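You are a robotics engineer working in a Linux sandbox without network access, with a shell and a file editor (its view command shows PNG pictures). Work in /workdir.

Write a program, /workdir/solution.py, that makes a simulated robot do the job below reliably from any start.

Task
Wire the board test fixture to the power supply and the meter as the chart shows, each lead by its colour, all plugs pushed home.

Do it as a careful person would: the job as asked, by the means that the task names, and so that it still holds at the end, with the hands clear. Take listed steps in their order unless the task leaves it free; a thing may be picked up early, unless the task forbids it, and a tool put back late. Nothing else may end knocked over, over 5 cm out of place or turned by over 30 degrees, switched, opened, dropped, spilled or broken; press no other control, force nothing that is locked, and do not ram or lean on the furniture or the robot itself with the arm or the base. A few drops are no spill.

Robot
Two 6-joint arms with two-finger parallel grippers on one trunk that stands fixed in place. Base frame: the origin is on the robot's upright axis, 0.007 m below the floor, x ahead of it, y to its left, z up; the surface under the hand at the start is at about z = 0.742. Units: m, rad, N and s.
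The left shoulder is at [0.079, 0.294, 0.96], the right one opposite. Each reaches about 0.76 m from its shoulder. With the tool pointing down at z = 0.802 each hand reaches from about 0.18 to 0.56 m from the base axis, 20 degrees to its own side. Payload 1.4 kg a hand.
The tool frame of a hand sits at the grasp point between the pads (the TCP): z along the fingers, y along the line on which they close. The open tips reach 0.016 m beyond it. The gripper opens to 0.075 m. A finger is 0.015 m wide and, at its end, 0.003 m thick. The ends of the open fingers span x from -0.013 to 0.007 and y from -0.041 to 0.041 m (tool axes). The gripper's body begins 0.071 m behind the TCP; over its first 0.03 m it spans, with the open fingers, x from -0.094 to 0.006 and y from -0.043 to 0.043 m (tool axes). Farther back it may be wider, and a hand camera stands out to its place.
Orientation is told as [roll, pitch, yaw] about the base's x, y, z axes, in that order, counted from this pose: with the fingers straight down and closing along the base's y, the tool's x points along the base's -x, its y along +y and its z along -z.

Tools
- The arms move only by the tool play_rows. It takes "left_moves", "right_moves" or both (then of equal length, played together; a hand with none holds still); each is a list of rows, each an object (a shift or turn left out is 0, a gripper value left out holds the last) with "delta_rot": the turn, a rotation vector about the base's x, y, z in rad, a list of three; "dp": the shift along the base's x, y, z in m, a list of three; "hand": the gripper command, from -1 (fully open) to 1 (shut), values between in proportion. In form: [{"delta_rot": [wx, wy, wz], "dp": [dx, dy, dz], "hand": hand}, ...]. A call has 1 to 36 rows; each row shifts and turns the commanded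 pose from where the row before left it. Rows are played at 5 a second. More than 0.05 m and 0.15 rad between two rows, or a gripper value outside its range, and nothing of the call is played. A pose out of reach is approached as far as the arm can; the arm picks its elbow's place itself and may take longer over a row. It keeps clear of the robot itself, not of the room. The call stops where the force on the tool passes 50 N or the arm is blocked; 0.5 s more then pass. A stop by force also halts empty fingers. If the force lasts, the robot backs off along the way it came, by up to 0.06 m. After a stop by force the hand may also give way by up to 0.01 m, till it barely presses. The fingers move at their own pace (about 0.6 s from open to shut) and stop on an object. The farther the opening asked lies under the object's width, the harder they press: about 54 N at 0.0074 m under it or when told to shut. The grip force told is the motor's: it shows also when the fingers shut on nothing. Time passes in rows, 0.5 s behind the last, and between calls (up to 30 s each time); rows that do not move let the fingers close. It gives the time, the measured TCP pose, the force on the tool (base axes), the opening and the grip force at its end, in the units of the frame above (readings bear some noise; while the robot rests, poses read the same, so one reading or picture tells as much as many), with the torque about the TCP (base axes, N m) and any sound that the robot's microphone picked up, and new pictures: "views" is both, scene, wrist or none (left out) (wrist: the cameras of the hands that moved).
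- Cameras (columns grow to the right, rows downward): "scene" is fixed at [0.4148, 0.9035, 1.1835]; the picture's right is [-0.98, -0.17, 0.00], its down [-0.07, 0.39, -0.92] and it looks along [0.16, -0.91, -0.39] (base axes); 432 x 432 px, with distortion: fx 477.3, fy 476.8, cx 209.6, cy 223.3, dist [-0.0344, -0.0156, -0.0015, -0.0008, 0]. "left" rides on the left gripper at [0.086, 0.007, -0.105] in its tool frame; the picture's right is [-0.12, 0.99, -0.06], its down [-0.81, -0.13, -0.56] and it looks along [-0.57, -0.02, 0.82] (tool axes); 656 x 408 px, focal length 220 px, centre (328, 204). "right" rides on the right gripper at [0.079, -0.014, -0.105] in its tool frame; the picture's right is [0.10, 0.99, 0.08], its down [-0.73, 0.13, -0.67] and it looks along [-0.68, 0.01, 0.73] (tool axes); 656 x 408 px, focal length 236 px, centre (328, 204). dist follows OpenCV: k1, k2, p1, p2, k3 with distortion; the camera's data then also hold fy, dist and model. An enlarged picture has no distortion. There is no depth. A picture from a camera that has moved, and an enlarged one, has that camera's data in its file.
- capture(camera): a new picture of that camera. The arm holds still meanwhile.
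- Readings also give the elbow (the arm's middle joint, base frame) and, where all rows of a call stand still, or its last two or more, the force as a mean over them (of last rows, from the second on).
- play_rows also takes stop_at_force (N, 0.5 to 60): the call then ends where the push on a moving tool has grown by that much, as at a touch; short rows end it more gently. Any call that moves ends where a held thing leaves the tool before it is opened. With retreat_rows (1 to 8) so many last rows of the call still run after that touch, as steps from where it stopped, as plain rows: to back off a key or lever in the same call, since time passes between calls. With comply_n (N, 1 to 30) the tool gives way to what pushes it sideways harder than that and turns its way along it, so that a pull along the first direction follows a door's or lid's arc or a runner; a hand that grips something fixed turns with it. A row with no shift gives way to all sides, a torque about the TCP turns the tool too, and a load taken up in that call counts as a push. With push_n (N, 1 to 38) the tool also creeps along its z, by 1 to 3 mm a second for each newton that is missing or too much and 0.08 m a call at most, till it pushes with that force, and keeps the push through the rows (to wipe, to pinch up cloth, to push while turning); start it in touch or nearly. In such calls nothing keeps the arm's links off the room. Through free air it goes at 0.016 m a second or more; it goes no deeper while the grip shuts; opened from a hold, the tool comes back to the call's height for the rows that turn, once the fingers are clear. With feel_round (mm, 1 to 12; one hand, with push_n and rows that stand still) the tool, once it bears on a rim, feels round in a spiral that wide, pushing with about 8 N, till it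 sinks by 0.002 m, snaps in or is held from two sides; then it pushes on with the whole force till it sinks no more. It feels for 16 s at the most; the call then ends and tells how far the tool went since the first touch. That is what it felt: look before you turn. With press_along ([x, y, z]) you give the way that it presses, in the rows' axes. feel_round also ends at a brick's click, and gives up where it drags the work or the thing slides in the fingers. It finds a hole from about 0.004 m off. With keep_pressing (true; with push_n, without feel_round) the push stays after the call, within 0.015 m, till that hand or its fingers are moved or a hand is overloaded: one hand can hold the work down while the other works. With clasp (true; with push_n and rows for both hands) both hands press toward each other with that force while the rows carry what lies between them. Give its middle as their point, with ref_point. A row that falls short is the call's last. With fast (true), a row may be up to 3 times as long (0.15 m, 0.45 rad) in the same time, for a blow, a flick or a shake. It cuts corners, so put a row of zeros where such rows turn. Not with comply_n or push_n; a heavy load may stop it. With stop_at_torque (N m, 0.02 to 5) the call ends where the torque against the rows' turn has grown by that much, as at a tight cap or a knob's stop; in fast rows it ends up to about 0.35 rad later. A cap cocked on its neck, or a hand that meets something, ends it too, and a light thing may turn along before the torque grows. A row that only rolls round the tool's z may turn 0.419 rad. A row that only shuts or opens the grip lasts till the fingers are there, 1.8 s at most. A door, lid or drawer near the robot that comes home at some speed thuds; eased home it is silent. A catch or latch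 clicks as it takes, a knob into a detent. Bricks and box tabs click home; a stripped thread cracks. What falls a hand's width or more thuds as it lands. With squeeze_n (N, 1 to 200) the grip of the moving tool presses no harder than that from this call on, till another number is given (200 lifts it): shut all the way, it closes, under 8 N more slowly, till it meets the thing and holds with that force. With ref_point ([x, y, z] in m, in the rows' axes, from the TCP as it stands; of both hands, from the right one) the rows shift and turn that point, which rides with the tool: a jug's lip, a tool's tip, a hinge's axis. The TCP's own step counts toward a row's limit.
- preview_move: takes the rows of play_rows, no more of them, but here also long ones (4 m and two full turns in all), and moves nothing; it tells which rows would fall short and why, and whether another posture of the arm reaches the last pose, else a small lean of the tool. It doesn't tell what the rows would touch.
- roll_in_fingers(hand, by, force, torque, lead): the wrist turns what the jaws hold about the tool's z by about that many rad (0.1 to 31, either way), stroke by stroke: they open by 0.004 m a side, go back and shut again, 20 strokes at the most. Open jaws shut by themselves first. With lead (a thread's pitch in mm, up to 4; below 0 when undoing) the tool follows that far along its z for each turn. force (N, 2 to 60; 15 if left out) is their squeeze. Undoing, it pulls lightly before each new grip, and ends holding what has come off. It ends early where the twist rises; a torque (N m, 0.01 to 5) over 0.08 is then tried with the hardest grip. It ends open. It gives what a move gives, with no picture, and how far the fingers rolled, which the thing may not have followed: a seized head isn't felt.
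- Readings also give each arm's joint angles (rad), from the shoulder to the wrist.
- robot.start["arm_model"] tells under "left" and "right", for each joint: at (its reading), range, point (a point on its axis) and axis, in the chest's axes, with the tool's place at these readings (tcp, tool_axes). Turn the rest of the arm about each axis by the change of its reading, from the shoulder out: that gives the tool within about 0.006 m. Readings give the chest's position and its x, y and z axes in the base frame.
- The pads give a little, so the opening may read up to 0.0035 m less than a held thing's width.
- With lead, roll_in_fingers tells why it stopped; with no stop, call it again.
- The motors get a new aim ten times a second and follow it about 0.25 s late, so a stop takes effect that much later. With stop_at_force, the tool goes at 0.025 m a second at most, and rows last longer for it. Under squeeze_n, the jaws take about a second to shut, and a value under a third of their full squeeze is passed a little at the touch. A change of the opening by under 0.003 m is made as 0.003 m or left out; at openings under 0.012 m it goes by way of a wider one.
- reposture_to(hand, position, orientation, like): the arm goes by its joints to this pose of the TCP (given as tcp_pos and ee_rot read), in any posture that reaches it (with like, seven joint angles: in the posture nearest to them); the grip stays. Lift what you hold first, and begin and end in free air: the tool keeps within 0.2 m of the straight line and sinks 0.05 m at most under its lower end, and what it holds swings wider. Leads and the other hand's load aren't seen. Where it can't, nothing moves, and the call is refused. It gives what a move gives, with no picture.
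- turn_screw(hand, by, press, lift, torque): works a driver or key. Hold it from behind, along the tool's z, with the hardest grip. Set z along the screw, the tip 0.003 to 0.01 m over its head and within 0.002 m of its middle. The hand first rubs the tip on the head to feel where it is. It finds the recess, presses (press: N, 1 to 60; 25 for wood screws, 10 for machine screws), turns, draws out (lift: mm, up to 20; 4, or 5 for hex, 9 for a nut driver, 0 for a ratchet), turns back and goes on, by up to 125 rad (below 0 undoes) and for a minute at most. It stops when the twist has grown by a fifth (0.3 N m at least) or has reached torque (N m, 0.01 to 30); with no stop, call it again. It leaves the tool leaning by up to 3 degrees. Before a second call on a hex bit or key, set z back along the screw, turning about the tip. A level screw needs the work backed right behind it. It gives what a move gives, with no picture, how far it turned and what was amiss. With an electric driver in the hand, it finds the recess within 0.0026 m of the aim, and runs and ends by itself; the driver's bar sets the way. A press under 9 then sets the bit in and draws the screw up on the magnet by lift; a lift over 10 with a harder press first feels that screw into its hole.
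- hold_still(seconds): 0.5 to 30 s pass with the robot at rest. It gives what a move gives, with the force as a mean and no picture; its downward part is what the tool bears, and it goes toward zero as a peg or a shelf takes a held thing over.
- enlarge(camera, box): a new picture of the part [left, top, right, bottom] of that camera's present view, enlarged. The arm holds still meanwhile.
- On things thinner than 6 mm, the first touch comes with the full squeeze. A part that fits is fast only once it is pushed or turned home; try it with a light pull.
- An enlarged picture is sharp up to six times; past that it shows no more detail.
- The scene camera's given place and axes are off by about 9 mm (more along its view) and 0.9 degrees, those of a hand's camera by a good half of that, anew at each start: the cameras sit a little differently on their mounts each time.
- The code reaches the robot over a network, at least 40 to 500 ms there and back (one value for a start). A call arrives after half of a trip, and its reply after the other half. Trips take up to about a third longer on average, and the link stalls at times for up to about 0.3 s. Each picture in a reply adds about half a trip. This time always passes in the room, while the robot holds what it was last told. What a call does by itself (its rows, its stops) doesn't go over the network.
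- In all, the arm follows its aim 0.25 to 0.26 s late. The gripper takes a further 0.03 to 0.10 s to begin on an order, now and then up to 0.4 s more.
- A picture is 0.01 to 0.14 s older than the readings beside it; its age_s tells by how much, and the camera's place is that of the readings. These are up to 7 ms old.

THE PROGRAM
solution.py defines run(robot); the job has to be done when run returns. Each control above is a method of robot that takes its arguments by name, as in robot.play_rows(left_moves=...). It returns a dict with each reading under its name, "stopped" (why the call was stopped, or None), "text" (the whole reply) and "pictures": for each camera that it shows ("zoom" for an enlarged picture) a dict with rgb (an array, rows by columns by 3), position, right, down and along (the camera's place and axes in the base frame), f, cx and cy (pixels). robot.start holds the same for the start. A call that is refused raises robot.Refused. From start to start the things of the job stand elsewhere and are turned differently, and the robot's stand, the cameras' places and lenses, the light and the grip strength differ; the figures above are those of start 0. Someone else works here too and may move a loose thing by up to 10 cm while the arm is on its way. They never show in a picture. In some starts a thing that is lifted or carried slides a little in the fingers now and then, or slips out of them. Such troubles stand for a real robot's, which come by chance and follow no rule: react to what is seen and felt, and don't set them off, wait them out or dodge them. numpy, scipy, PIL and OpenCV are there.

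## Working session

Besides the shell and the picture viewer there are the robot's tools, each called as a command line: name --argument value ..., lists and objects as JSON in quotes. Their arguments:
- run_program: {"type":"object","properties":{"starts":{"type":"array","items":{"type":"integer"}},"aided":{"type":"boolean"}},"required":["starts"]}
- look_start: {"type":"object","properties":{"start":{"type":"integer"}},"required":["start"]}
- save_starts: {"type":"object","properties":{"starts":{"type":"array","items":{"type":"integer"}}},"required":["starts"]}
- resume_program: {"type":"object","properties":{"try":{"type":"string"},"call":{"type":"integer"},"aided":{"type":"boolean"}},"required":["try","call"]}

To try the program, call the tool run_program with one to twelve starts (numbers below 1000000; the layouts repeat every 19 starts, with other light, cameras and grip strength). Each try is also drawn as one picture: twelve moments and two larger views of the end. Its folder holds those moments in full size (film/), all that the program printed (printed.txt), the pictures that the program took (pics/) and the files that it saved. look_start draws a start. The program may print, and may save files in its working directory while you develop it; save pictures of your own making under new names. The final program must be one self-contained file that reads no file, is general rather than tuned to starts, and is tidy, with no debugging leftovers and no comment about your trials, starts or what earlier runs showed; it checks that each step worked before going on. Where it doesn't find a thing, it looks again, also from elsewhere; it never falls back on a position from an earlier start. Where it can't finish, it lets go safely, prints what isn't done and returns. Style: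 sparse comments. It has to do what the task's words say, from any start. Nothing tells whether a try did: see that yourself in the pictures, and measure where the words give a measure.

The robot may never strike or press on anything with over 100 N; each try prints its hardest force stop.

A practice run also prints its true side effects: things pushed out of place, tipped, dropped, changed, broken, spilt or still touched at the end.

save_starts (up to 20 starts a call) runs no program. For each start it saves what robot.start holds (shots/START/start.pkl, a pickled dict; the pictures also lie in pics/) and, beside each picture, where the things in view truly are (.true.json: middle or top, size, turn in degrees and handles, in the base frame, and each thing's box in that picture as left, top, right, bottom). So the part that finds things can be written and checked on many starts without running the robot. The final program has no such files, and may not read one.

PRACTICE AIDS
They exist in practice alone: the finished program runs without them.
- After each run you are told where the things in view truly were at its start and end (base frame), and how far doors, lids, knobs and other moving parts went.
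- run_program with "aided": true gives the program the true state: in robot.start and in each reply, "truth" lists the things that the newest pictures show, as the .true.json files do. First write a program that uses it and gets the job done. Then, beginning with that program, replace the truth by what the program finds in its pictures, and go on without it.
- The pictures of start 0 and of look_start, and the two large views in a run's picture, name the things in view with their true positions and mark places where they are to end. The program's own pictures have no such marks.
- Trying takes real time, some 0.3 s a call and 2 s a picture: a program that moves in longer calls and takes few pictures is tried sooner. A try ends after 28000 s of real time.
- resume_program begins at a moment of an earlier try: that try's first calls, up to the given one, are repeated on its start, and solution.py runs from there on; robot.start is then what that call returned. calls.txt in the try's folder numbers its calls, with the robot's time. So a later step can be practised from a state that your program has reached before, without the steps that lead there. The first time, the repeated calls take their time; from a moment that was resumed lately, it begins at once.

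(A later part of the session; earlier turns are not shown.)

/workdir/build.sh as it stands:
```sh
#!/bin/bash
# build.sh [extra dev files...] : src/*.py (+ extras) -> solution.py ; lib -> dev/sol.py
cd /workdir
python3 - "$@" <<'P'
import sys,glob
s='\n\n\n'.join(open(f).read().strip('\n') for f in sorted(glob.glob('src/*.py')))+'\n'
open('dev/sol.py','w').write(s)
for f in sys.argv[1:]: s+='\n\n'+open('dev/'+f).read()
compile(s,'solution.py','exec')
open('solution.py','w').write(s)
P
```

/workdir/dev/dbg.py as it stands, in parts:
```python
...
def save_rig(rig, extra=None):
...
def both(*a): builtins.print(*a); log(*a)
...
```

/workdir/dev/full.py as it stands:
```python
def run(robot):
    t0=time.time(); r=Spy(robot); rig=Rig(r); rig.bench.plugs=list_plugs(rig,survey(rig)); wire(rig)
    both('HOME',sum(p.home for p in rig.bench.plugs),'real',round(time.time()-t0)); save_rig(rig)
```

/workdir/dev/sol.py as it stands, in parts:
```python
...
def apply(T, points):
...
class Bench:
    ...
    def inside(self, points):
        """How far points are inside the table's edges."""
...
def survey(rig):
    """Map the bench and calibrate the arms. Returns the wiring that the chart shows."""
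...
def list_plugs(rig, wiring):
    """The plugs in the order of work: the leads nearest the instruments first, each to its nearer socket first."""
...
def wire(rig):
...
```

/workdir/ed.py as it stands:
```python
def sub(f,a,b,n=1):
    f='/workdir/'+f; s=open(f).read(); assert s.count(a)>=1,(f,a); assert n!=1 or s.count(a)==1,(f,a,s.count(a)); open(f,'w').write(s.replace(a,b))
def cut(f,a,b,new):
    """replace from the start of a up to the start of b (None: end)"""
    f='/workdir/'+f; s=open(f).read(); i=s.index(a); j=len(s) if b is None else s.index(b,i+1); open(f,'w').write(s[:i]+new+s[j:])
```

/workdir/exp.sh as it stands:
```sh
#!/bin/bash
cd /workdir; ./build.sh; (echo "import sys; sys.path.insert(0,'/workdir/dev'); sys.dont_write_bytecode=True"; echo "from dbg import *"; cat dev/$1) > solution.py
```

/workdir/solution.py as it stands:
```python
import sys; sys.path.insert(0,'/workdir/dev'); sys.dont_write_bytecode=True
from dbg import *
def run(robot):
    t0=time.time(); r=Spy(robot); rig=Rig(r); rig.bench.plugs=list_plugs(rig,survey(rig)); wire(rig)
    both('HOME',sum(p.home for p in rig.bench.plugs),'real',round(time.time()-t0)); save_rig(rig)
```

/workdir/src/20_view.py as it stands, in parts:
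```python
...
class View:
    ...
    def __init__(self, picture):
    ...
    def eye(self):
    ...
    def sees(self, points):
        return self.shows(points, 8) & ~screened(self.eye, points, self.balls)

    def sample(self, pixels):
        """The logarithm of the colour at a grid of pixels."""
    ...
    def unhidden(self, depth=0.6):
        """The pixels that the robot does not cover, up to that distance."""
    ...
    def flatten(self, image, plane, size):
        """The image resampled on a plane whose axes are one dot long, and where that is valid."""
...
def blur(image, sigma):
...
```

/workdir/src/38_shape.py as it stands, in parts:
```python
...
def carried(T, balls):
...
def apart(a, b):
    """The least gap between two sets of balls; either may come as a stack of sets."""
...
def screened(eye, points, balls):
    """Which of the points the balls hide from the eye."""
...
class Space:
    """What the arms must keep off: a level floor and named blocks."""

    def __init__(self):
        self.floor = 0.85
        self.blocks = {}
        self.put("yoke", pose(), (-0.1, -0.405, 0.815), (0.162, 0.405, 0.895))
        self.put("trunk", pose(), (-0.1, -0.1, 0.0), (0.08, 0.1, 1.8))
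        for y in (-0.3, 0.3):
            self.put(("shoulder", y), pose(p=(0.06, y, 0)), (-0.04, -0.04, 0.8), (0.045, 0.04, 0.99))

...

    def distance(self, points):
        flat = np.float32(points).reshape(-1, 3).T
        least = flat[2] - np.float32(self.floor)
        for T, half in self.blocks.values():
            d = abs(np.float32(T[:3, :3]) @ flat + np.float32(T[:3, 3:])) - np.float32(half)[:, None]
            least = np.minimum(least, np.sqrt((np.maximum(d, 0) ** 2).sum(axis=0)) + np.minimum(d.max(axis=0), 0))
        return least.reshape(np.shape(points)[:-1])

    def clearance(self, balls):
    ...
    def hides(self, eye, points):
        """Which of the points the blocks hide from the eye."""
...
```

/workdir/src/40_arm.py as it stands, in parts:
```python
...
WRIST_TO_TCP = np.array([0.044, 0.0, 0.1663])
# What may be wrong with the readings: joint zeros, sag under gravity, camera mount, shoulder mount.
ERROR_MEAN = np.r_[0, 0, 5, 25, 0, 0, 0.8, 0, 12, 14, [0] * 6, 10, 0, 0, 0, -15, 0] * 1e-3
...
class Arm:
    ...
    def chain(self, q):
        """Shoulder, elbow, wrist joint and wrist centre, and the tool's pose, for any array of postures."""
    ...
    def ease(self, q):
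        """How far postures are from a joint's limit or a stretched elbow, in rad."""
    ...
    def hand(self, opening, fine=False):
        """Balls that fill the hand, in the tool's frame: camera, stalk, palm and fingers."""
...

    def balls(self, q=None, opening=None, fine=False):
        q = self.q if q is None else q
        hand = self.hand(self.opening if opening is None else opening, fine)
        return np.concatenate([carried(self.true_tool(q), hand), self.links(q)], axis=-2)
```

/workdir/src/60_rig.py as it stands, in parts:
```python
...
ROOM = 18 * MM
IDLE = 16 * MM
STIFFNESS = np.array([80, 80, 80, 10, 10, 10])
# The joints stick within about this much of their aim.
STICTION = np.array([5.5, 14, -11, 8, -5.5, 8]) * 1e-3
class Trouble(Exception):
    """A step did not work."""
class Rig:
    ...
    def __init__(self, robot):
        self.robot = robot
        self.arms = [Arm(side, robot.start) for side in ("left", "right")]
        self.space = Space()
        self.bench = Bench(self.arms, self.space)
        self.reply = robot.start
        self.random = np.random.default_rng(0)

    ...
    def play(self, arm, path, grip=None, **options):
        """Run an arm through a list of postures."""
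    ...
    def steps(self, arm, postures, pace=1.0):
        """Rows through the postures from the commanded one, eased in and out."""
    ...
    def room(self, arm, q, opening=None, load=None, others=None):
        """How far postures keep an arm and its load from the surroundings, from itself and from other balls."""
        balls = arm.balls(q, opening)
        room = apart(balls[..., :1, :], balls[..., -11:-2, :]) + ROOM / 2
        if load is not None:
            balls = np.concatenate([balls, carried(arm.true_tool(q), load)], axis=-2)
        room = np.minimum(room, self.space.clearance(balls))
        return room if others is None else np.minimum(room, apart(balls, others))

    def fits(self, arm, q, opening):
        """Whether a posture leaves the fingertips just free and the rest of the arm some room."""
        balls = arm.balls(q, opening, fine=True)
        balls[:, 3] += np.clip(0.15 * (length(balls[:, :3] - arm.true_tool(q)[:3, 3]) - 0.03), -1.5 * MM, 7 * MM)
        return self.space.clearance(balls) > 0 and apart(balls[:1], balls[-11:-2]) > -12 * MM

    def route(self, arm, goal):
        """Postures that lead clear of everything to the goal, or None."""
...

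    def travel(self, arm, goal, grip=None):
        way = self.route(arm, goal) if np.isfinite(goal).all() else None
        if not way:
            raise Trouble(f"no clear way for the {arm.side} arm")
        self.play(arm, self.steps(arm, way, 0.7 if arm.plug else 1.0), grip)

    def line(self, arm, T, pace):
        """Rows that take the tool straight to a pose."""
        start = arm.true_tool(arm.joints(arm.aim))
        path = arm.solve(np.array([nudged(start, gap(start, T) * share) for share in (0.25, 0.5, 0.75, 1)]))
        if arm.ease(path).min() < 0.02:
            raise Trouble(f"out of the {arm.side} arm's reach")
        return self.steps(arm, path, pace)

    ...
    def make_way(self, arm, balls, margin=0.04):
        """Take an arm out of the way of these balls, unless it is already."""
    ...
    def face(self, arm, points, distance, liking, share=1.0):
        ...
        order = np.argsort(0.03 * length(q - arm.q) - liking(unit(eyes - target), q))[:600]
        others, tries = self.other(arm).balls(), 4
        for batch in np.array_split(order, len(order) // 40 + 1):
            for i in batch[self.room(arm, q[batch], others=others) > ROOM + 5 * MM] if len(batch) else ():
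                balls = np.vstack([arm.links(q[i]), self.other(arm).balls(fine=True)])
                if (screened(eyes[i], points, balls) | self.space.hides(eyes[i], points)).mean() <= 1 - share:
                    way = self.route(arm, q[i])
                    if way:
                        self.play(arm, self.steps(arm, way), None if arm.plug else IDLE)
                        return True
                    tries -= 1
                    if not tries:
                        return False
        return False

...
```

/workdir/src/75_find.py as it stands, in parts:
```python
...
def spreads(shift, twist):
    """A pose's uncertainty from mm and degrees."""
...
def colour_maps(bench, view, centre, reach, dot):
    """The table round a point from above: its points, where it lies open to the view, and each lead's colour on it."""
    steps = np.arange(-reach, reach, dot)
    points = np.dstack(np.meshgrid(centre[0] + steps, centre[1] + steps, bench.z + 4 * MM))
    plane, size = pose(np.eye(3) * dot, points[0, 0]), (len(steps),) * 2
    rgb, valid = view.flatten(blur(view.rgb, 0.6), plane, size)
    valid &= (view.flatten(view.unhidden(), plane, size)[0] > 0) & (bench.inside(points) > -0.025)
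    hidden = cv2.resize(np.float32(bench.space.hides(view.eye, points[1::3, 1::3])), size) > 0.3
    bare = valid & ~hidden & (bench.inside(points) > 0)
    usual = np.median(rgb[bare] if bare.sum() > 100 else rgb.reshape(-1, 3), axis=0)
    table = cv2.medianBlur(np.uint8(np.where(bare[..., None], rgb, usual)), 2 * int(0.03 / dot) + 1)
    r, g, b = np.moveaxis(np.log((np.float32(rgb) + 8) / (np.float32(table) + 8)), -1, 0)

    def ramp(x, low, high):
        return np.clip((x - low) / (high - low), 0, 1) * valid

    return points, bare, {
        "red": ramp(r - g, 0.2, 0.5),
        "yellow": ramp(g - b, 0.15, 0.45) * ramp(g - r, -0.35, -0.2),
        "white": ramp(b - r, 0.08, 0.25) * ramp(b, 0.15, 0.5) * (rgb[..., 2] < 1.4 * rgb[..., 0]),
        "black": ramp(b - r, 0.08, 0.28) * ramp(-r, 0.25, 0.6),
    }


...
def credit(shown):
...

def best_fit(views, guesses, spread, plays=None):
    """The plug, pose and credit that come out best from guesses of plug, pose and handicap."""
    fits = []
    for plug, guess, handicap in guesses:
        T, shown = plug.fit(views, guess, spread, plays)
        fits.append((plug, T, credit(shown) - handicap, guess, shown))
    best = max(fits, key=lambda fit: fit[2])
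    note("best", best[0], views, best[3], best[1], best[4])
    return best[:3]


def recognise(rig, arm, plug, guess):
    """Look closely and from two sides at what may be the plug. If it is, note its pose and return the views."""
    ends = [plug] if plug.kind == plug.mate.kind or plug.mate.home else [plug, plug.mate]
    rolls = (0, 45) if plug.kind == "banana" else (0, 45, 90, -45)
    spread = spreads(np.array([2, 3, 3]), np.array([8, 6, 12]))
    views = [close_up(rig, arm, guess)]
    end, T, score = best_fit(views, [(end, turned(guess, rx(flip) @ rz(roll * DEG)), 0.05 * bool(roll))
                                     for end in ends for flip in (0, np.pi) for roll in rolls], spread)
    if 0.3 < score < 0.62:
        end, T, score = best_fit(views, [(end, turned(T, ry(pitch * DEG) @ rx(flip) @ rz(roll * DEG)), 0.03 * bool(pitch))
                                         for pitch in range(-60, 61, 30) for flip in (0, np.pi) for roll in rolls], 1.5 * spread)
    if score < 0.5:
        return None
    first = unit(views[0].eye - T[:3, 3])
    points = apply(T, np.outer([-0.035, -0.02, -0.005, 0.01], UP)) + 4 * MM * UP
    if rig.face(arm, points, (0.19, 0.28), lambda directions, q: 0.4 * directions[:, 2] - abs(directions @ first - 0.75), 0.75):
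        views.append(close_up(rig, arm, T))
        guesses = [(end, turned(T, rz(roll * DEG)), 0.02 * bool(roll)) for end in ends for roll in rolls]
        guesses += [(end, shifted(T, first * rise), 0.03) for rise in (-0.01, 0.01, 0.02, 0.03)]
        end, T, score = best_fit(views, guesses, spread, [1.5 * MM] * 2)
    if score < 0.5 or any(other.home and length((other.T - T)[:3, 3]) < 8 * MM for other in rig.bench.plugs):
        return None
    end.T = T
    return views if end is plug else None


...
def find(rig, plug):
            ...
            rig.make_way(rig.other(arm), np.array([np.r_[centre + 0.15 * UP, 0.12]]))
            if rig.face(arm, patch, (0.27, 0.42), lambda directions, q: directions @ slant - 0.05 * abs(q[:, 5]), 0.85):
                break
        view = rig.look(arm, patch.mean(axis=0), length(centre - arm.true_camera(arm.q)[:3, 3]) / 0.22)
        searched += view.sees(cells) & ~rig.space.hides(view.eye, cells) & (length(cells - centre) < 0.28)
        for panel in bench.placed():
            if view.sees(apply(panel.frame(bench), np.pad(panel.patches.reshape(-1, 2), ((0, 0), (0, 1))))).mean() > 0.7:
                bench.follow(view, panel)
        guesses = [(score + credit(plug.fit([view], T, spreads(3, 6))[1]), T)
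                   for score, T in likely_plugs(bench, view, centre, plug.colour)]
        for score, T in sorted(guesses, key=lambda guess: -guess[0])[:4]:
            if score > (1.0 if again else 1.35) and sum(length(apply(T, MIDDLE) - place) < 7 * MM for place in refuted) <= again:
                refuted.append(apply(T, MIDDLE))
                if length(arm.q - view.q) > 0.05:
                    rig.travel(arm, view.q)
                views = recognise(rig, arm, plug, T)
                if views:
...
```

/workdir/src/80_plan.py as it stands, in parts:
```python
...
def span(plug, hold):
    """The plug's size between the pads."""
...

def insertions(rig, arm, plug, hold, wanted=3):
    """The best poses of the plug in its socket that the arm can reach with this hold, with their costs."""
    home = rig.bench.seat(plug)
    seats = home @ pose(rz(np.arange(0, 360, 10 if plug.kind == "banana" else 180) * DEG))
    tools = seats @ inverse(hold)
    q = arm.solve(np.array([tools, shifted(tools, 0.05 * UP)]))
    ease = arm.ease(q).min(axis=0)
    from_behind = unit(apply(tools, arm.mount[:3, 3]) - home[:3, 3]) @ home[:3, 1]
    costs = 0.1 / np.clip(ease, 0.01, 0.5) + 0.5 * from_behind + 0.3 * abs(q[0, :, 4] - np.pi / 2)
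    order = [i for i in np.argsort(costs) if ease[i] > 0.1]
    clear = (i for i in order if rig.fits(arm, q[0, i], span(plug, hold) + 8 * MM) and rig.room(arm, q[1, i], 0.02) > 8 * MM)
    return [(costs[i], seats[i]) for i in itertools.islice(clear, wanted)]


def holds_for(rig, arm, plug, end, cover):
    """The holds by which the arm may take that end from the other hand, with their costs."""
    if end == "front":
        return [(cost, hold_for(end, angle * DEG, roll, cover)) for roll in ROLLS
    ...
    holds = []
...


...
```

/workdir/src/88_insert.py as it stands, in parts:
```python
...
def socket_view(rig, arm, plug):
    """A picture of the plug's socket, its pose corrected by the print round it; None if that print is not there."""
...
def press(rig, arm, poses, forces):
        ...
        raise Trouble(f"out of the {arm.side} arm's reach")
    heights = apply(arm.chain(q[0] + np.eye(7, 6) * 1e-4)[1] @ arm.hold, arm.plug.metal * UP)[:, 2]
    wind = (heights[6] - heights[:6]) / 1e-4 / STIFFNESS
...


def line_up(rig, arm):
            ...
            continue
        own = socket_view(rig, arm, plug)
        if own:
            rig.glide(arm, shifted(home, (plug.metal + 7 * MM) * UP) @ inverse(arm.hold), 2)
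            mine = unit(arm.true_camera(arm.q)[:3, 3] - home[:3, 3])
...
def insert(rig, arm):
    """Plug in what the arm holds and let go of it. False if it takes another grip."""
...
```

```bash
cd /workdir && cat > /tmp/e.py <<'E'
import sys; sys.path.insert(0,'/workdir')
from ed import *
sub('src/38_shape.py','''    def __init__(self):
        self.floor = 0.85
        self.blocks = {}
''','''    def __init__(self, floor):
        self.floor, self.blocks = floor, {}
''')
sub('src/38_shape.py','''    def distance(self, points):
        flat = np.float32(points).reshape(-1, 3).T
        least = flat[2] - np.float32(self.floor)
''','''    def distance(self, points, floor=True):
        flat = np.float32(points).reshape(-1, 3).T
        least = flat[2] - np.float32(self.floor * floor)
''')
open('/workdir/src/38_shape.py','a').write('''

BODY = Space(0.0)
''')
sub('src/60_rig.py','self.space = Space()','self.space = Space(0.85)')
sub('src/20_view.py','''~screened(self.eye, points, self.balls)

    def sample''','''~screened(self.eye, points, self.balls) & ~BODY.hides(self.eye, points)

    def sample''')
sub('src/40_arm.py','''    def balls(self, q=None''','''    def leeway(self, q):
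        """How far the robot's controller, which goes by the motors, takes the hand to be from the body."""
        return BODY.clearance(carried(self.chain(q)[1], self.hand(0.02)))

    def winding(self, q, point):
        """How far the joints' aims must lead a posture for a point of the tool to press down with one newton."""
        heights = apply(self.chain(q + np.eye(7, 6) * 1e-4)[1], point)[:, 2]
        return (heights[6] - heights[:6]) / 1e-4 / STIFFNESS

    def balls(self, q=None''')
sub('src/60_rig.py','STIFFNESS = np.array([80, 80, 80, 10, 10, 10])\n','')
sub('src/40_arm.py','# What may be wrong','STIFFNESS = np.array([80, 80, 80, 10, 10, 10])\n# What may be wrong')
sub('src/60_rig.py','''        room = apart(balls[..., :1, :], balls[..., -11:-2, :]) + ROOM / 2
''','''        room = np.minimum(apart(balls[..., :1, :], balls[..., -11:-2, :]) + 9 * MM, arm.leeway(q) + 12 * MM)
''')
sub('src/60_rig.py','''apart(balls[:1], balls[-11:-2]) > -12 * MM
''','''apart(balls[:1], balls[-11:-2]) > -12 * MM and arm.leeway(q) > 5 * MM
''')
cut('src/60_rig.py','    def travel(','    def line(','''    def travel(self, arm, goal, grip=None, way=None):
        for tries_left in (2, 1, 0):
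            way = way or (np.isfinite(goal).all() and self.route(arm, goal))
            if not way:
                raise Trouble(f"no clear way for the {arm.side} arm")
            try:
                return self.play(arm, self.steps(arm, way, 0.7 if arm.plug else 1.0), grip)
            except Trouble:
                if self.reply["stopped"] or not tries_left:
                    raise
                way = None

''')
sub('src/60_rig.py','self.play(arm, self.steps(arm, way), None if arm.plug else IDLE)','self.travel(arm, q[i], None if arm.plug else IDLE, way)')
cut('src/88_insert.py','    heights = apply','    shake =','''    wind = arm.winding(q[0], apply(arm.hold, arm.plug.metal * UP))
''')
sub('src/80_plan.py','''def insertions(''','''def wound_up(arm, q, hold):
    """The postures that the arm is told to take as it pushes a plug in."""
    return q + np.outer([0, 8, 16, 24, 32], arm.winding(q, hold[:3, 3]))


def insertions(''')
cut('src/80_plan.py','    clear = (i for','\n\ndef holds_for','''
    def clear(low, high):
        wound = wound_up(arm, low, hold)
        return (arm.ease(wound).min() > 0.03 and arm.leeway(wound).min() > 5 * MM
                and rig.fits(arm, low, span(plug, hold) + 8 * MM) and rig.room(arm, high, 0.02) > 8 * MM)

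    return list(itertools.islice(((costs[i], seats[i]) for i in order if clear(*q[:, i])), wanted))
''')
sub('src/88_insert.py','''            own = socket_view(rig, arm, plug)
        if own:
            views''','''            rig.make_way(helper, arm.balls(wound_up(arm, arm.q, arm.hold)).reshape(-1, 4), 0.03)
            own = socket_view(rig, arm, plug)
        if own:
            views''')
sub('src/75_find.py','''    valid &= (view.flatten(view.unhidden(), plane, size)[0] > 0) & (bench.inside(points) > -0.025)
    hidden = cv2.resize(np.float32(bench.space.hides(view.eye, points[1::3, 1::3])), size) > 0.3
''','''    hidden, body = (cv2.resize(np.float32(space.hides(view.eye, points[1::3, 1::3])), size) > 0.3 for space in (bench.space, BODY))
    robot = body | (view.flatten(view.unhidden(), plane, size)[0] == 0)
    valid &= (blur(np.float32(robot), 5 * MM / dot) < 0.05) & (bench.inside(points) > -0.025)
''')
E
python3 /tmp/e.py; ./exp.sh full.py; cat dev/t15.py | head -40
```

```text
from dbg import *
R=pickle.load(open('/tmp/fits.pkl','rb')); hit=[];fa=[];miss=[];ims=[]; t0=time.time(); k=0
for n,D in datas():
    b=rig_of(n).bench; b.table[1][1]=min(b.table[1][1],-.18)
    for v in D['survey'][:4]+D['tiles']:
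        unstrip(v); c=apply(b.row(),[-.3 if v.side=='left' else .3,0,0])
        for col in (('red','black') if v.side=='left' else ('white','yellow')):
            F=likely_plugs(b,v,c,col); k+=1; used=set()
            for i,f in enumerate(F):
                T,q=max((Plug(col,s,b.scale).fit([v],f,spreads(np.array([1,3,3]),np.array([8,2,4]))) for s in WIRING[col][:1+(col=='white')]),key=lambda x:credit(x[1])); T[3,0]=credit(q); F[i]=T
            F.sort(key=lambda f:-f[3,0])
            for nn,pl,T,_,_ in R:
                if nn!=n or pl.colour!=col: continue
                P=apply(T,[[0,0,z] for z in(-.04,-.026,-.013,0,.01)]); d=[length(apply(f,[0,0,-.013])-P[2]) for f in F]; used|={i for i,x in enumerate(d) if x<.02}
                if not(v.shows(P,3).all() and not screened(v.eye,P,v.balls).any() and not b.space.hides(v.eye,P).any() and unit(v.eye-P[2])[2]>.5): continue
                if F and min(d)<.012:
                    i=np.argmin(d); hit.append((F[i][3,0],i,d[i]*1e3,abs(wrap(2*(heading(F[i][:3,2])-heading(T[:3,2]))))/2/DEG,F[i][:3,2]@T[:3,2]<0))
                else: miss.append((n,col)); ims.append(cv2.resize(cv2.getRectSubPix(v.rgb,(80,80),tuple(v.project(P[2]))),(160,160)))
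            fa+=[(F[i][3,0],overlay(v,Plug(col,WIRING[col][0],1),pose(F[i][:3,:3],F[i][:3,3]),80,160)) for i in range(len(F)) if i not in used]
print(k,(time.time()-t0)/k,len(hit),miss); print(np.percentile(np.array(hit,float),[0,5,50,95,100],axis=0)); fa.sort(key=lambda x:-x[0]); print(len(fa),np.array([f[0] for f in fa[:200:10]])); ims+=[f[1] for f in fa[:48:2]]
if ims: show('a',ims,8)
```

```bash
cd /workdir && cat > /tmp/e.py <<'E'
import sys; sys.path.insert(0,'/workdir')
from ed import *
sub('src/75_find.py','''def best_fit(''','''def exposed(views, T):
    """How much of a plug the robot leaves in sight in the best of the views; 1 is enough."""
    return min(1, 0.2 + max(view.sees(apply(T, np.outer(np.linspace(-0.035, 0.01, 10), UP))).mean() for view in views))


def best_fit(''')
sub('src/75_find.py','''    if score < 0.5:
        return None''','''    if score * exposed(views, T) < 0.45:
        return None''')
sub('src/75_find.py','if score < 0.5 or any','if score * exposed(views, T) < 0.5 or any')
sub('src/75_find.py','credit(plug.fit([view], T, spreads(3, 6))[1]), T)','credit(plug.fit([view], T, spreads(3, 6))[1]) * exposed([view], T), T)')
E
python3 /tmp/e.py; cat > dev/full.py <<'E'
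def run(robot):
    t0=time.time(); r=Spy(robot); rig=Rig(r); rig.bench.plugs=list_plugs(rig,survey(rig))
    try: wire(rig)
    except Exception: both(traceback.format_exc()[-500:])
    both('HOME',sum(p.home for p in rig.bench.plugs),'real',round(time.time()-t0)); save_rig(rig)
E
./exp.sh full.py
```

```text
(no output)
```

run_program --starts '[23,5]'

```text
start 23: the program ran to its end; ended at 821 s after 487 calls; force stops 1, the hardest at 55 N; side effects: tr fixture was pushed out of place; tr supply was pushed out of place; tr yellow lead b is still touched; tr yellow lead is still touched; picture: runs/025_start23/film.png
truly, at the start (base frame, m): red test lead middle [0.367, 0.465, 0.739]; red plug middle [0.23, 0.431, 0.74], turned 95.0 degrees; red plug middle [0.288, 0.453, 0.739], turned 64.0 degrees; black test lead middle [0.514, 0.339, 0.738]; black plug middle [0.38, 0.391, 0.74], turned 87.0 degrees; black plug middle [0.413, 0.377, 0.739], turned 76.0 degrees; white test lead middle [0.41, -0.276, 0.739]; white plug middle [0.281, -0.284, 0.738], turned 83.0 degrees; white plug middle [0.287, -0.24, 0.738], turned 83.0 degrees; yellow test lead middle [0.544, -0.328, 0.737]; yellow plug middle [0.417, -0.333, 0.739], turned 86.0 degrees; yellow plug middle [0.412, -0.31, 0.739], turned 96.0 degrees; bench meter middle [0.358, -0.146, 0.757], turned -99.0 degrees; bench power supply middle [0.398, 0.208, 0.761], turned -99.0 degrees; board test fixture middle [0.334, 0.027, 0.752], turned -95.0 degrees; wiring chart middle [0.642, 0.02, 0.871], turned -83.0 degrees
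truly, at the end (base frame, m): red test lead middle [0.367, 0.465, 0.739]; red plug middle [0.23, 0.431, 0.74], turned 95.0 degrees; red plug middle [0.288, 0.453, 0.739], turned 64.0 degrees; black test lead middle [0.509, -0.305, 0.783]; black plug middle [0.538, -0.11, 0.739], turned -8.0 degrees; white test lead middle [0.411, -0.334, 0.782]; white plug middle [0.475, -0.431, 0.799], turned 36.0 degrees; white plug middle [0.402, -0.158, 0.781], turned -42.0 degrees; yellow test lead middle [0.336, -0.118, 0.785]; yellow plug middle [0.241, -0.142, 0.788], turned 110.0 degrees; yellow plug middle [0.371, -0.185, 0.776], turned -139.0 degrees; board test fixture middle [0.434, -0.158, 0.752], turned -132.0 degrees; bench meter middle [0.265, -0.19, 0.757], turned -130.0 degrees; bench power supply middle [0.489, -0.372, 0.761], turned -54.0 degrees; wiring chart middle [0.738, -0.009, 0.871], turned -95.0 degrees
@45 t110 w>fCHARGE
white lead to fixture CHARGE: the other hand can't take the plug
@74 t180 w>fCHARGE
@217 t402 w>sUSB
@287 t523 b>sMINUS
black lead to supply MINUS: the right arm stopped: it fell short
@337 t605 b>sMINUS
black lead to supply MINUS: the right arm stopped: it fell short
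@341 t608 b>sMINUS
black lead to supply MINUS: the right arm stopped: it fell short
@345 t611 b>sMINUS
black lead to supply MINUS: the right arm stopped: it fell short
@349 t614 b>fMINUS
black lead to fixture MINUS: the right arm stopped: it fell short
@353 t617 b>fMINUS
black lead to fixture MINUS: the right arm stopped: it fell short
@357 t620 b>fMINUS
black lead to fixture MINUS: the right arm stopped: it fell short
@361 t624 b>fMINUS
black lead to fixture MINUS: the right arm stopped: it fell short
@365 t627 y>mVOLTS
yellow lead to meter VOLTS: the right arm stopped: stopped in row 5 (right hand): the force on the tool passed its limit at 55 N (the readings are from after the stop); the commanded pose is now the measured one
@370 t635 y>mVOLTS
@427 t730 y>fPROBE
(**{arm.side + "_moves": rows}, **options))
              ~~~~~~~~~~~~~~~~~~~~^^^^^^^^^^^^^^^^^^^^^^^^^^^^^^^^^^^^^^^^^^
  File "/workdir/dev/dbg.py", line 9, in f
    s.n += 1; r = getattr(s.r, name)(**k)
                  ~~~~~~~~~~~~~~~~~~^^^^^
           ~~~~~~~~~~~~^^
Refused: row 2 steps farther than a row can; nothing moved

HOME 3 real 1840

start 5: the program ran to its end; ended at 2122 s after 966 calls; force stops 0; side effects: tr red lead b is still touched; tr black lead b is still touched; picture: runs/025_start5/film.png
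truly, at the start (base frame, m): red test lead middle [0.537, 0.451, 0.73]; red plug middle [0.447, 0.414, 0.733], turned 45.0 degrees; red plug middle [0.392, 0.448, 0.733], turned 103.0 degrees; black test lead middle [0.524, 0.314, 0.73]; black plug middle [0.398, 0.292, 0.733], turned 76.0 degrees; black plug middle [0.392, 0.348, 0.733], turned 79.0 degrees; white test lead middle [0.352, -0.338, 0.73]; white plug middle [0.218, -0.291, 0.732], turned 51.0 degrees; white plug middle [0.31, -0.21, 0.732], turned 64.0 degrees; yellow test lead middle [0.59, -0.232, 0.73]; yellow plug middle [0.496, -0.32, 0.733], turned 132.0 degrees; yellow plug middle [0.456, -0.238, 0.733], turned 139.0 degrees; bench power supply middle [0.351, 0.189, 0.755], turned -95.0 degrees; bench meter middle [0.335, -0.142, 0.751], turned -94.0 degrees; board test fixture middle [0.321, 0.009, 0.746], turned -92.0 degrees; wiring chart middle [0.603, 0.047, 0.869], turned -98.0 degrees
truly, at the end (base frame, m): red test lead middle [0.314, 0.061, 0.759]; red plug middle [0.245, 0.137, 0.735], turned -87.0 degrees; red plug middle [0.423, 0.051, 0.735], turned -31.0 degrees; black test lead middle [0.384, -0.034, 0.771]; black plug middle [0.293, 0.03, 0.769], turned -14.0 degrees; black plug middle [0.447, 0.057, 0.738], turned -53.0 degrees; white test lead middle [0.278, -0.098, 0.786]; white plug middle [0.229, -0.265, 0.734], turned 133.0 degrees; white plug middle [0.291, -0.01, 0.773], turned 0.0 degrees; yellow test lead middle [0.273, -0.036, 0.792]; yellow plug middle [0.289, -0.05, 0.77], turned 168.0 degrees; yellow plug middle [0.296, -0.104, 0.781], turned 108.0 degrees; board test fixture middle [0.321, 0.009, 0.746], turned -92.0 degrees; wiring chart middle [0.603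, 0.047, 0.869], turned -98.0 degrees; bench power supply middle [0.351, 0.189, 0.755], turned -95.0 degrees; bench meter middle [0.34, -0.134, 0.751], turned -100.0 degrees
@46 t129 w>fCHARGE
@226 t523 w>sUSB
white lead to supply USB: the fingers did not close on the plug
@238 t551 w>sUSB
white lead to supply USB: the fingers did not close on the plug
@250 t580 w>sUSB
white lead to supply USB: the other hand can't take the plug
@266 t622 w>sUSB
white lead to supply USB: the other hand can't take the plug
@282 t657 y>mVOLTS
@339 t778 y>fPROBE
yellow lead to fixture PROBE: could not line the plug up
@398 t901 y>fPROBE
@473 t1061 r>sPLUS
red lead to supply PLUS: the right arm stopped: stopped in row 5 (right hand): the arm was blocked; the commanded pose is now the measured one
@522 t1170 r>sPLUS
red lead to supply PLUS: no hand can get at the plug
@537 t1205 r>sPLUS
red lead to supply PLUS: no hand can get at the plug
@542 t1214 r>sPLUS
red lead to supply PLUS: no hand can get at the plug
@547 t1224 r>fPLUS
red lead to fixture PLUS: could not line the plug up
@605 t1348 r>fPLUS
red lead to fixture PLUS: could not line the plug up
@674 t1488 r>fPLUS
red lead to fixture PLUS: the fingers did not close on the plug
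@687 t1520 r>fPLUS
red lead to fixture PLUS: no hand can get at the plug
@692 t1529 b>fMINUS
@770 t1699 b>sMINUS
black lead to supply MINUS: could not find the plug
@814 t1787 b>sMINUS
black lead to supply MINUS: the right arm stopped: stopped in row 5 (right hand): the arm was blocked; the commanded pose is now the measured one
@898 t1976 b>sMINUS
black lead to supply MINUS: could not find the plug
@941 t2062 b>sMINUS
black lead to supply MINUS: the other hand can't take the plug
HOME 4 real 3704
```

```bash
cd /workdir; cut -c1-170 runs/025_start23/log.txt | grep -v "^saved" | head -150
```

```text
@45 t110 w>fCHARGE
  0 best white d [ 0.3 -0.7  0.6] [ 2.6 -4.1 -0.9] q [0.93 0.88 0.84]
  1 best white d [-1.3 -0.2  0.1] [0.  3.6 1.4] q [0.92 0.61 0.77]
  2 best white d [0.1 1.  1.2] [0.3 0.2 0.2] q [0.93 0.69 0.84]
  3 best white d [ 0.1 -0.1  0.6] [0.2 0.1 0.1] q [0.87 0.71 0.76]
 @57 right rear a85 r0 p[20.3 -0.1 14.1] w 0.0116 cover 14.1
  4 best white d [ 0.7 -0.4  0.8] [0.4 1.  0.2] q [0.89 0.52 0.86]
  5 best white d [-0.8 -0.5 -0.5] [-0.5 -0.3 -0.8] q [0.83 0.   0.62]
  6 best white d [ 0.3  0.1 -0.3] [-0.2  0.1 -0.2] q [0.61 0.   0.5 ]
  7 best white d [ 0.6 -1.  -0.5] [-0.2  0.1  0.1] q [0.71 0.56 0.7 ]
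 @70 left front a-160 r90 p[-1.2  0.6  9.6] w 0.0065 cover 8.5
white lead to fixture CHARGE: the other hand can't take the plug
@74 t180 w>fCHARGE
  8 best white d [-1.2 -4.2 -0.6] [-0.7  0.1 -2.6] q [0.85 0.86 0.67]
  9 best white d [ 0.1 -2.5  0.2] [11.7 -1.3 -0.2] q [0.92 0.68 0.71]
  10 best white d [ 1.1 -0.1 -1.9] [0.4 0.2 0. ] q [0.88 0.47 0.75]
  11 best white d [-0.2 -1.  -1.4] [ 1.4 -0.5  0.2] q [0.8  0.   0.49]
 @87 right front a106 r90 p[-4.3 -0.2 11.1] w 0.0067 cover 8.1
  12 best white d [ 0.2  0.  -0.1] [ 0.4  0.5 -0.2] q [0.55 0.   0.7 ]
  13 best white d [ 0.2  0.3 -0.3] [ 0.   0.5 -0.3] q [0.55 0.   0.7 ]
  14 best white d [0.4 0.  1. ] [-1.3  0.6  1. ] q [0.79 0.68 0.  ]
  15 best white d [-1.4 -1.1  1.8] [-0.   0.4  1.4] q [0.69 0.6  0.  ]
  16 best white d [0.  0.4 2.8] [-0.3  1.5 -0.3] q [0.8  0.49 0.54]
 @100 left rear a35 r-0 p[13.4  0.4 30.6] w 0.0113 cover 16.2
  17 best white d [ 2.   0.3 -0.7] [ 0.3 -2.3 -0.6] q [0.87 0.62 0.7 ]
  18 best white d [-0.1 -0.1 -0.6] [-0.3  1.3 -0.8] q [0.8  0.69 0.68]
  19 best white d [-0.  -0.   0.2] [0.2 0.  0. ] q [0.89 0.55 0.62]
    hover [-0.9  0.2 -2.9]
    6 [-0.2 -0.3  1.1] [-1.8  1.2  6. ]
    9 [ 0.  -0.8  2.3] [ 0.6 -0.3  9.3]
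    13 [ 0.3 -1.8  2.8] [-2.   1.3 10.9]
  20 best white d [ 0.  -0.1  0.4] [ 0.2 -0.1 -0. ] q [0.86 0.62 0.5 ]
    seen [-1.5 -0.2 -4.3]
  21 best white d [ 0.2 -0.1  0.7] [ 0.5  0.3 -0.1] q [0.87 0.49 0.66]
    hover [-1.   0.1 -1.1]
    6 [-0.3 -0.3  1.9] [0.  0.2 5.1]
    9 [ 0.6 -0.1  2.1] [-0.2 -0.4  6.5]
    13 [ 1.5 -0.9  2.9] [-0.8  1.7 12.4]
  22 best white d [-0.   0.   0.2] [-0. -0.  0.] q [0.88 0.61 0.65]
    seen [-0.5  0.9 -5.2]
  23 best white d [-0.8  0.3 -1.2] [-1.2 -0.6 -0.1] q [0.88 0.6  0.6 ]
  24 best white d [ 0.4  0.2 -0.6] [0.1 1.2 1.1] q [0.79 0.56 0.67]
  25 best white d [0.  0.1 0.4] [-0.2  0.1 -0. ] q [0.87 0.7  0.63]
    hover [-0.1 -0.2 -1.4]
    6 [ 0.2 -0.1  1.6] [-0.8  1.   4.7]
    9 [ 0.9 -0.3  2.6] [0.5 0.8 5.5]
    13 [ 1.4 -0.8  3.3] [-0.5  0.4 11.2]
  26 best white d [-0.   0.   0.2] [-0.  0. -0.] q [0.86 0.62 0.42]
    seen [-0.3  0.2 -4.5]
  27 best white d [-0.1  0.   0.2] [-0.2 -0.1  0. ] q [0.9  0.69 0.66]
    hover [-0.4  0.6 -2.2]
    6 [ 2.  -0.6  0.9] [0.4 1.1 5.3]
    9 [ 2.5 -0.9  1.2] [0.8 2.3 9.3]
    13 [ 3.1 -1.2  1.5] [ 0.2  0.7 13.7]
  28 best white d [-0.   0.   0.1] [-0.  0. -0.] q [0.79 0.62 0.61]
    seen [ 0.7  1.7 -6.4]
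  29 best white d [-0.1  0.   0.2] [ 0.1 -0.   0. ] q [0.79 0.64 0.54]
    hover [-1.3  0.  -2.1]
    6 [ 0.  -0.6  1.3] [0.  1.  3.9]
    9 [ 0.2 -0.8  1.6] [1.6 0.2 7.9]
    13 [ 0.6 -1.1  2.1] [ 0.1 -0.1 10.6]
  30 best white d [ 0.  -0.1  0.4] [ 0.3 -0.1  0. ] q [0.83 0.67 0.71]
    seen [-1.9 -1.1 -5.1]
  31 best white d [ 0.3 -0.8 -0.7] [-0.7  1.7 -0.3] q [0.9  0.55 0.53]
  32 best white d [-0.5  0.  -0.6] [0.  0.9 0.6] q [0.8 0.6 0.6]
  33 best white d [-0.1  0.   0.2] [0.  0.1 0. ] q [0.87 0.59 0.63]
    hover [ 0.1 -0.1 -2.7]
    6 [ 1.  -1.5  0.9] [ 0.  -0.4  5.6]
    9 [ 1.3 -1.8  1.4] [-1.9  0.6  7.6]
    13 [ 2.1 -0.9  2.3] [-1.1 -0.4 12.5]
  34 best white d [-0.1  0.   0. ] [ 0. -0.  0.] q [0.86 0.55 0.61]
    seen [-0.5 -0.7 -5.3]
  35 best white d [-0.1  0.   0.1] [ 0. -0.  0.] q [0.87 0.61 0.45]
    hover [-0.4  0.7 -2.8]
    6 [ 0.7 -0.   1.1] [-1.   0.2  4.2]
    9 [ 0.6 -0.6  2. ] [-0.5  0.6  8.3]
    13 [ 1.7 -1.2  3. ] [-1.3  1.1 10.8]
  36 best white d [-0.1  0.1  0.2] [-0.1  0.   0. ] q [0.81 0.58 0.43]
    seen [-0.3  0.5 -4.4]
  37 best white d [-0.1  0.  -0.1] [ 0.1 -0.1  0. ] q [0.78 0.65 0.71]
    hover [-0.7  0.6 -2.4]
    6 [0.7 0.  1. ] [-0.7 -0.1  4.4]
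    9 [ 0.8 -0.5  1.8] [-1.5  0.   7.1]
    13 [ 2.  -1.7  3.6] [ 0.4  1.3 10.7]
    17 [ 3.6 -1.3  4.7] [ 1.   0.5 16.3]
   # 213 ['heard: snap']
    21 [ 4.7 -2.2  9. ] [ 0.9 -0.6 16. ]
  38 best white d [-0.1  0.  -0.1] [ 0.  -0.   0.1] q [0.77 0.54 0.41]
    seen [-0.8 -0.2  0.2]
@217 t402 w>sUSB
  39 best white d [ 0.7 -1.9  0.6] [2.4 0.4 2. ] q [0.94 0.47 0.64]
  40 best white d [ 0.1  0.7 -0.3] [ 0.1  0.4 -1.6] q [0.92 0.45 0.57]
  41 best white d [ 0.4  0.3 -0.4] [-0.   0.1  0.1] q [0.94 0.6  0.75]
  42 best white d [-1.4  0.5 -2.8] [-1.3  1.4 -0.3] q [0.9  0.69 0.83]
 @229 right front a96 r-0 p[-7.2  0.5 14.1] w 0.0146 cover 5.1
  43 best white d [-0.8  0.5 -0.4] [-1.   7.7 -0.2] q [0.36 0.11 0.63]
  44 best white d [ 2.6  0.3 -2.3] [-1.  -4.3 -0.4] q [0.8  0.31 0.83]
  45 best white d [ 4.  -0.1 -1.8] [ 1.2 -1.5  0.5] q [0.45 0.   0.51]
  46 best white d [ 1.5 -0.1  0.7] [1.4 0.6 1.3] q [0.66 0.   0.49]
  47 best white d [ 0.3 -0.4 -0.2] [-0.2  0.3 -0.3] q [0.64 0.   0.76]
  48 best white d [-0.4 -0.4 -1.1] [-1.   2.5 -5.5] q [0.27 0.02 0.46]
  49 best white d [-0.6 -0.9 -1.1] [-0.2  1.4 -2.1] q [0.2  0.   0.35]
  50 best white d [0.2 0.2 0.4] [ 0.6 -3.  -0.4] q [0.6  0.   0.77]
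 @251 right front a165 r0 p[-2.6  0.5 18.6] w 0.0143 cover -1.9
  51 best white d [-0.4 -0.3  0.5] [-0.2  0.1  0.1] q [0.7  0.   0.77]
  52 best white d [ 0.9 -1.8  3.7] [ 2.  -0.9  2.3] q [0.62 0.69 0.67]
  53 best white d [-0.6  0.1  0.4] [0.8 0.2 0.2] q [0.55 0.35 0.65]
  54 best white d [2.9 0.6 1.4] [-0.7 -1.5 -0.2] q [0.47 0.31 0.38]
  55 best white d [-0.7  0.7  6.6] [-0.6 -1.6 -0.7] q [0.73 0.39 0.73]
 @264 left rear a37 r-1 p[17.1  0.7 32.2] w 0.0143 cover 19.6
  56 best white d [ 0.3  0.4 -0. ] [ 0.5 -0.4 -0.5] q [0.84 0.42 0.65]
  57 best white d [ 0.2 -0.3 -0.6] [-0.4  2.3  0.4] q [0.78 0.37 0.64]
  58 best white d [ 0.  -0.   0.1] [ 0.2 -0.1 -0.1] q [0.8  0.46 0.76]
    hover [ 0.5 -0.1 -1.9]
    6 [1.1 0.2 1.7] [ 0.1 -0.1  4.1]
    9 [ 1.5 -0.1  2.7] [-0.7 -0.6  6.7]
    13 [ 1.5 -0.5  3.4] [ 0.2  0.4 13.5]
    17 [ 2.6 -0.8  5. ] [-2.4  0.1 14.9]
    21 [ 2.  -1.   6.2] [-1.3 -0.5 20.9]
   # 283 ['heard: snap']
    25 [ 2.6 -1.4 11.5] [-0.5 -1.1 20.3]
  59 best white d [ 0.  -0.2 -0.8] [ 0.6  0.1 -0.1] q [0.71 0.45 0.11]
    seen [ 0.  -0.2  0.6]
@287 t523 b>sMINUS
  60 best black d [ 0.2  0.1 -0.6] [-5.8  1.5 14.5] q [0.68 0.7  0.66]
  61 best black d [1.  1.8 0.4] [  2.6  -1.1 -12.7] q [0.76 0.64 0.7 ]
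  62 best black d [0.1 0.4 0.2] [-0.3 -0.2  1.7] q [0.59 0.72 0.76]
  63 best black d [0.6 1.8 2.1] [0.3 0.1 0.1] q [0.6  0.   0.74]
  64 best black d [0.4 3.1 2.9] [-0.2 -0.  -0.4] q [0.73 0.   0.85]
 @299 left front a75 r90 p[-13.5   0.6  10.1] w 0.0092 cover 7.4
  65 best black d [-0.2  1.1  1.3] [-1.2 -0.6 -0.2] q [0.81 0.   0.88]
  66 best black d [-2.7 -3.2  4.2] [ 1.6 -0.4 -4. ] q [0.67 0.62 0.7 ]
  67 best black d [0.8 0.6 0.1] [-0.6 -0.3  0.3] q [0.56 0.44 0.83]
  68 best black d [ 0.5  0.8 -1.2] [ 0.4  0.7 -0.3] q [0.52 0.52 0.75]
 @312 right rear a42 r-90 p[14.4 -0.5 24.9] w 0.0097 cover 12.3
  69 best black d [-0.2 -2.3  0.5] [-2.  -0.3 -1.5] q [0.78 0.9  0.46]
  70 best black d [-0.4  1.5 -0.2] [ 3.4 -0.4 -3.1] q [0.55 0.86 0.68]
  71 best black d [-0.1 -0.  -0.1] [-0.1 -0.   0.3] q [0.56 0.85 0.47]
    hover [ 0.3  0.6 -1.6]
    6 [-0.6  3.4  2.6] [-0.7 -2.7  6.1]
    9 [-1.1  2.8  4.8] [ 1.7 -0.5  7. ]
    13 [-0.9  4.2 13.5] [ 1.   0.5 10.9]
    17 [-1.8  5.1 16.4] [-1.6 -1.5 16.4]
    21 [-1.2  8.  22.3] [-0.3  1.1 19.6]
    25 [-1.7  9.2 23.8] [ 0.2  2.6 23.8]
   # 332 ["right hand out of reach, approached as far as the arm can: row 1 (row 1: the arm would meet the robot's body; short by 0.008 m and 0.017 rad)"]
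black lead to supply MINUS: the right arm stopped: it fell short
   # 333 ["right hand out of reach, approached as far as the arm can: row 1 (row 1: the arm would meet the robot's body; short by 0.011 m and 0.052 rad)"]
   # 334 ["right hand out of reach, approached as far as the arm can: row 1 (row 1: the arm would meet the robot's body; short by 0.009 m and 0.052 rad)"]
   # 335 ["right hand out of reach, approached as far as the arm can: row 1 (row 1: the arm would meet the robot's body; short by 0.009 m and 0.052 rad)", 'heard: snap']
```

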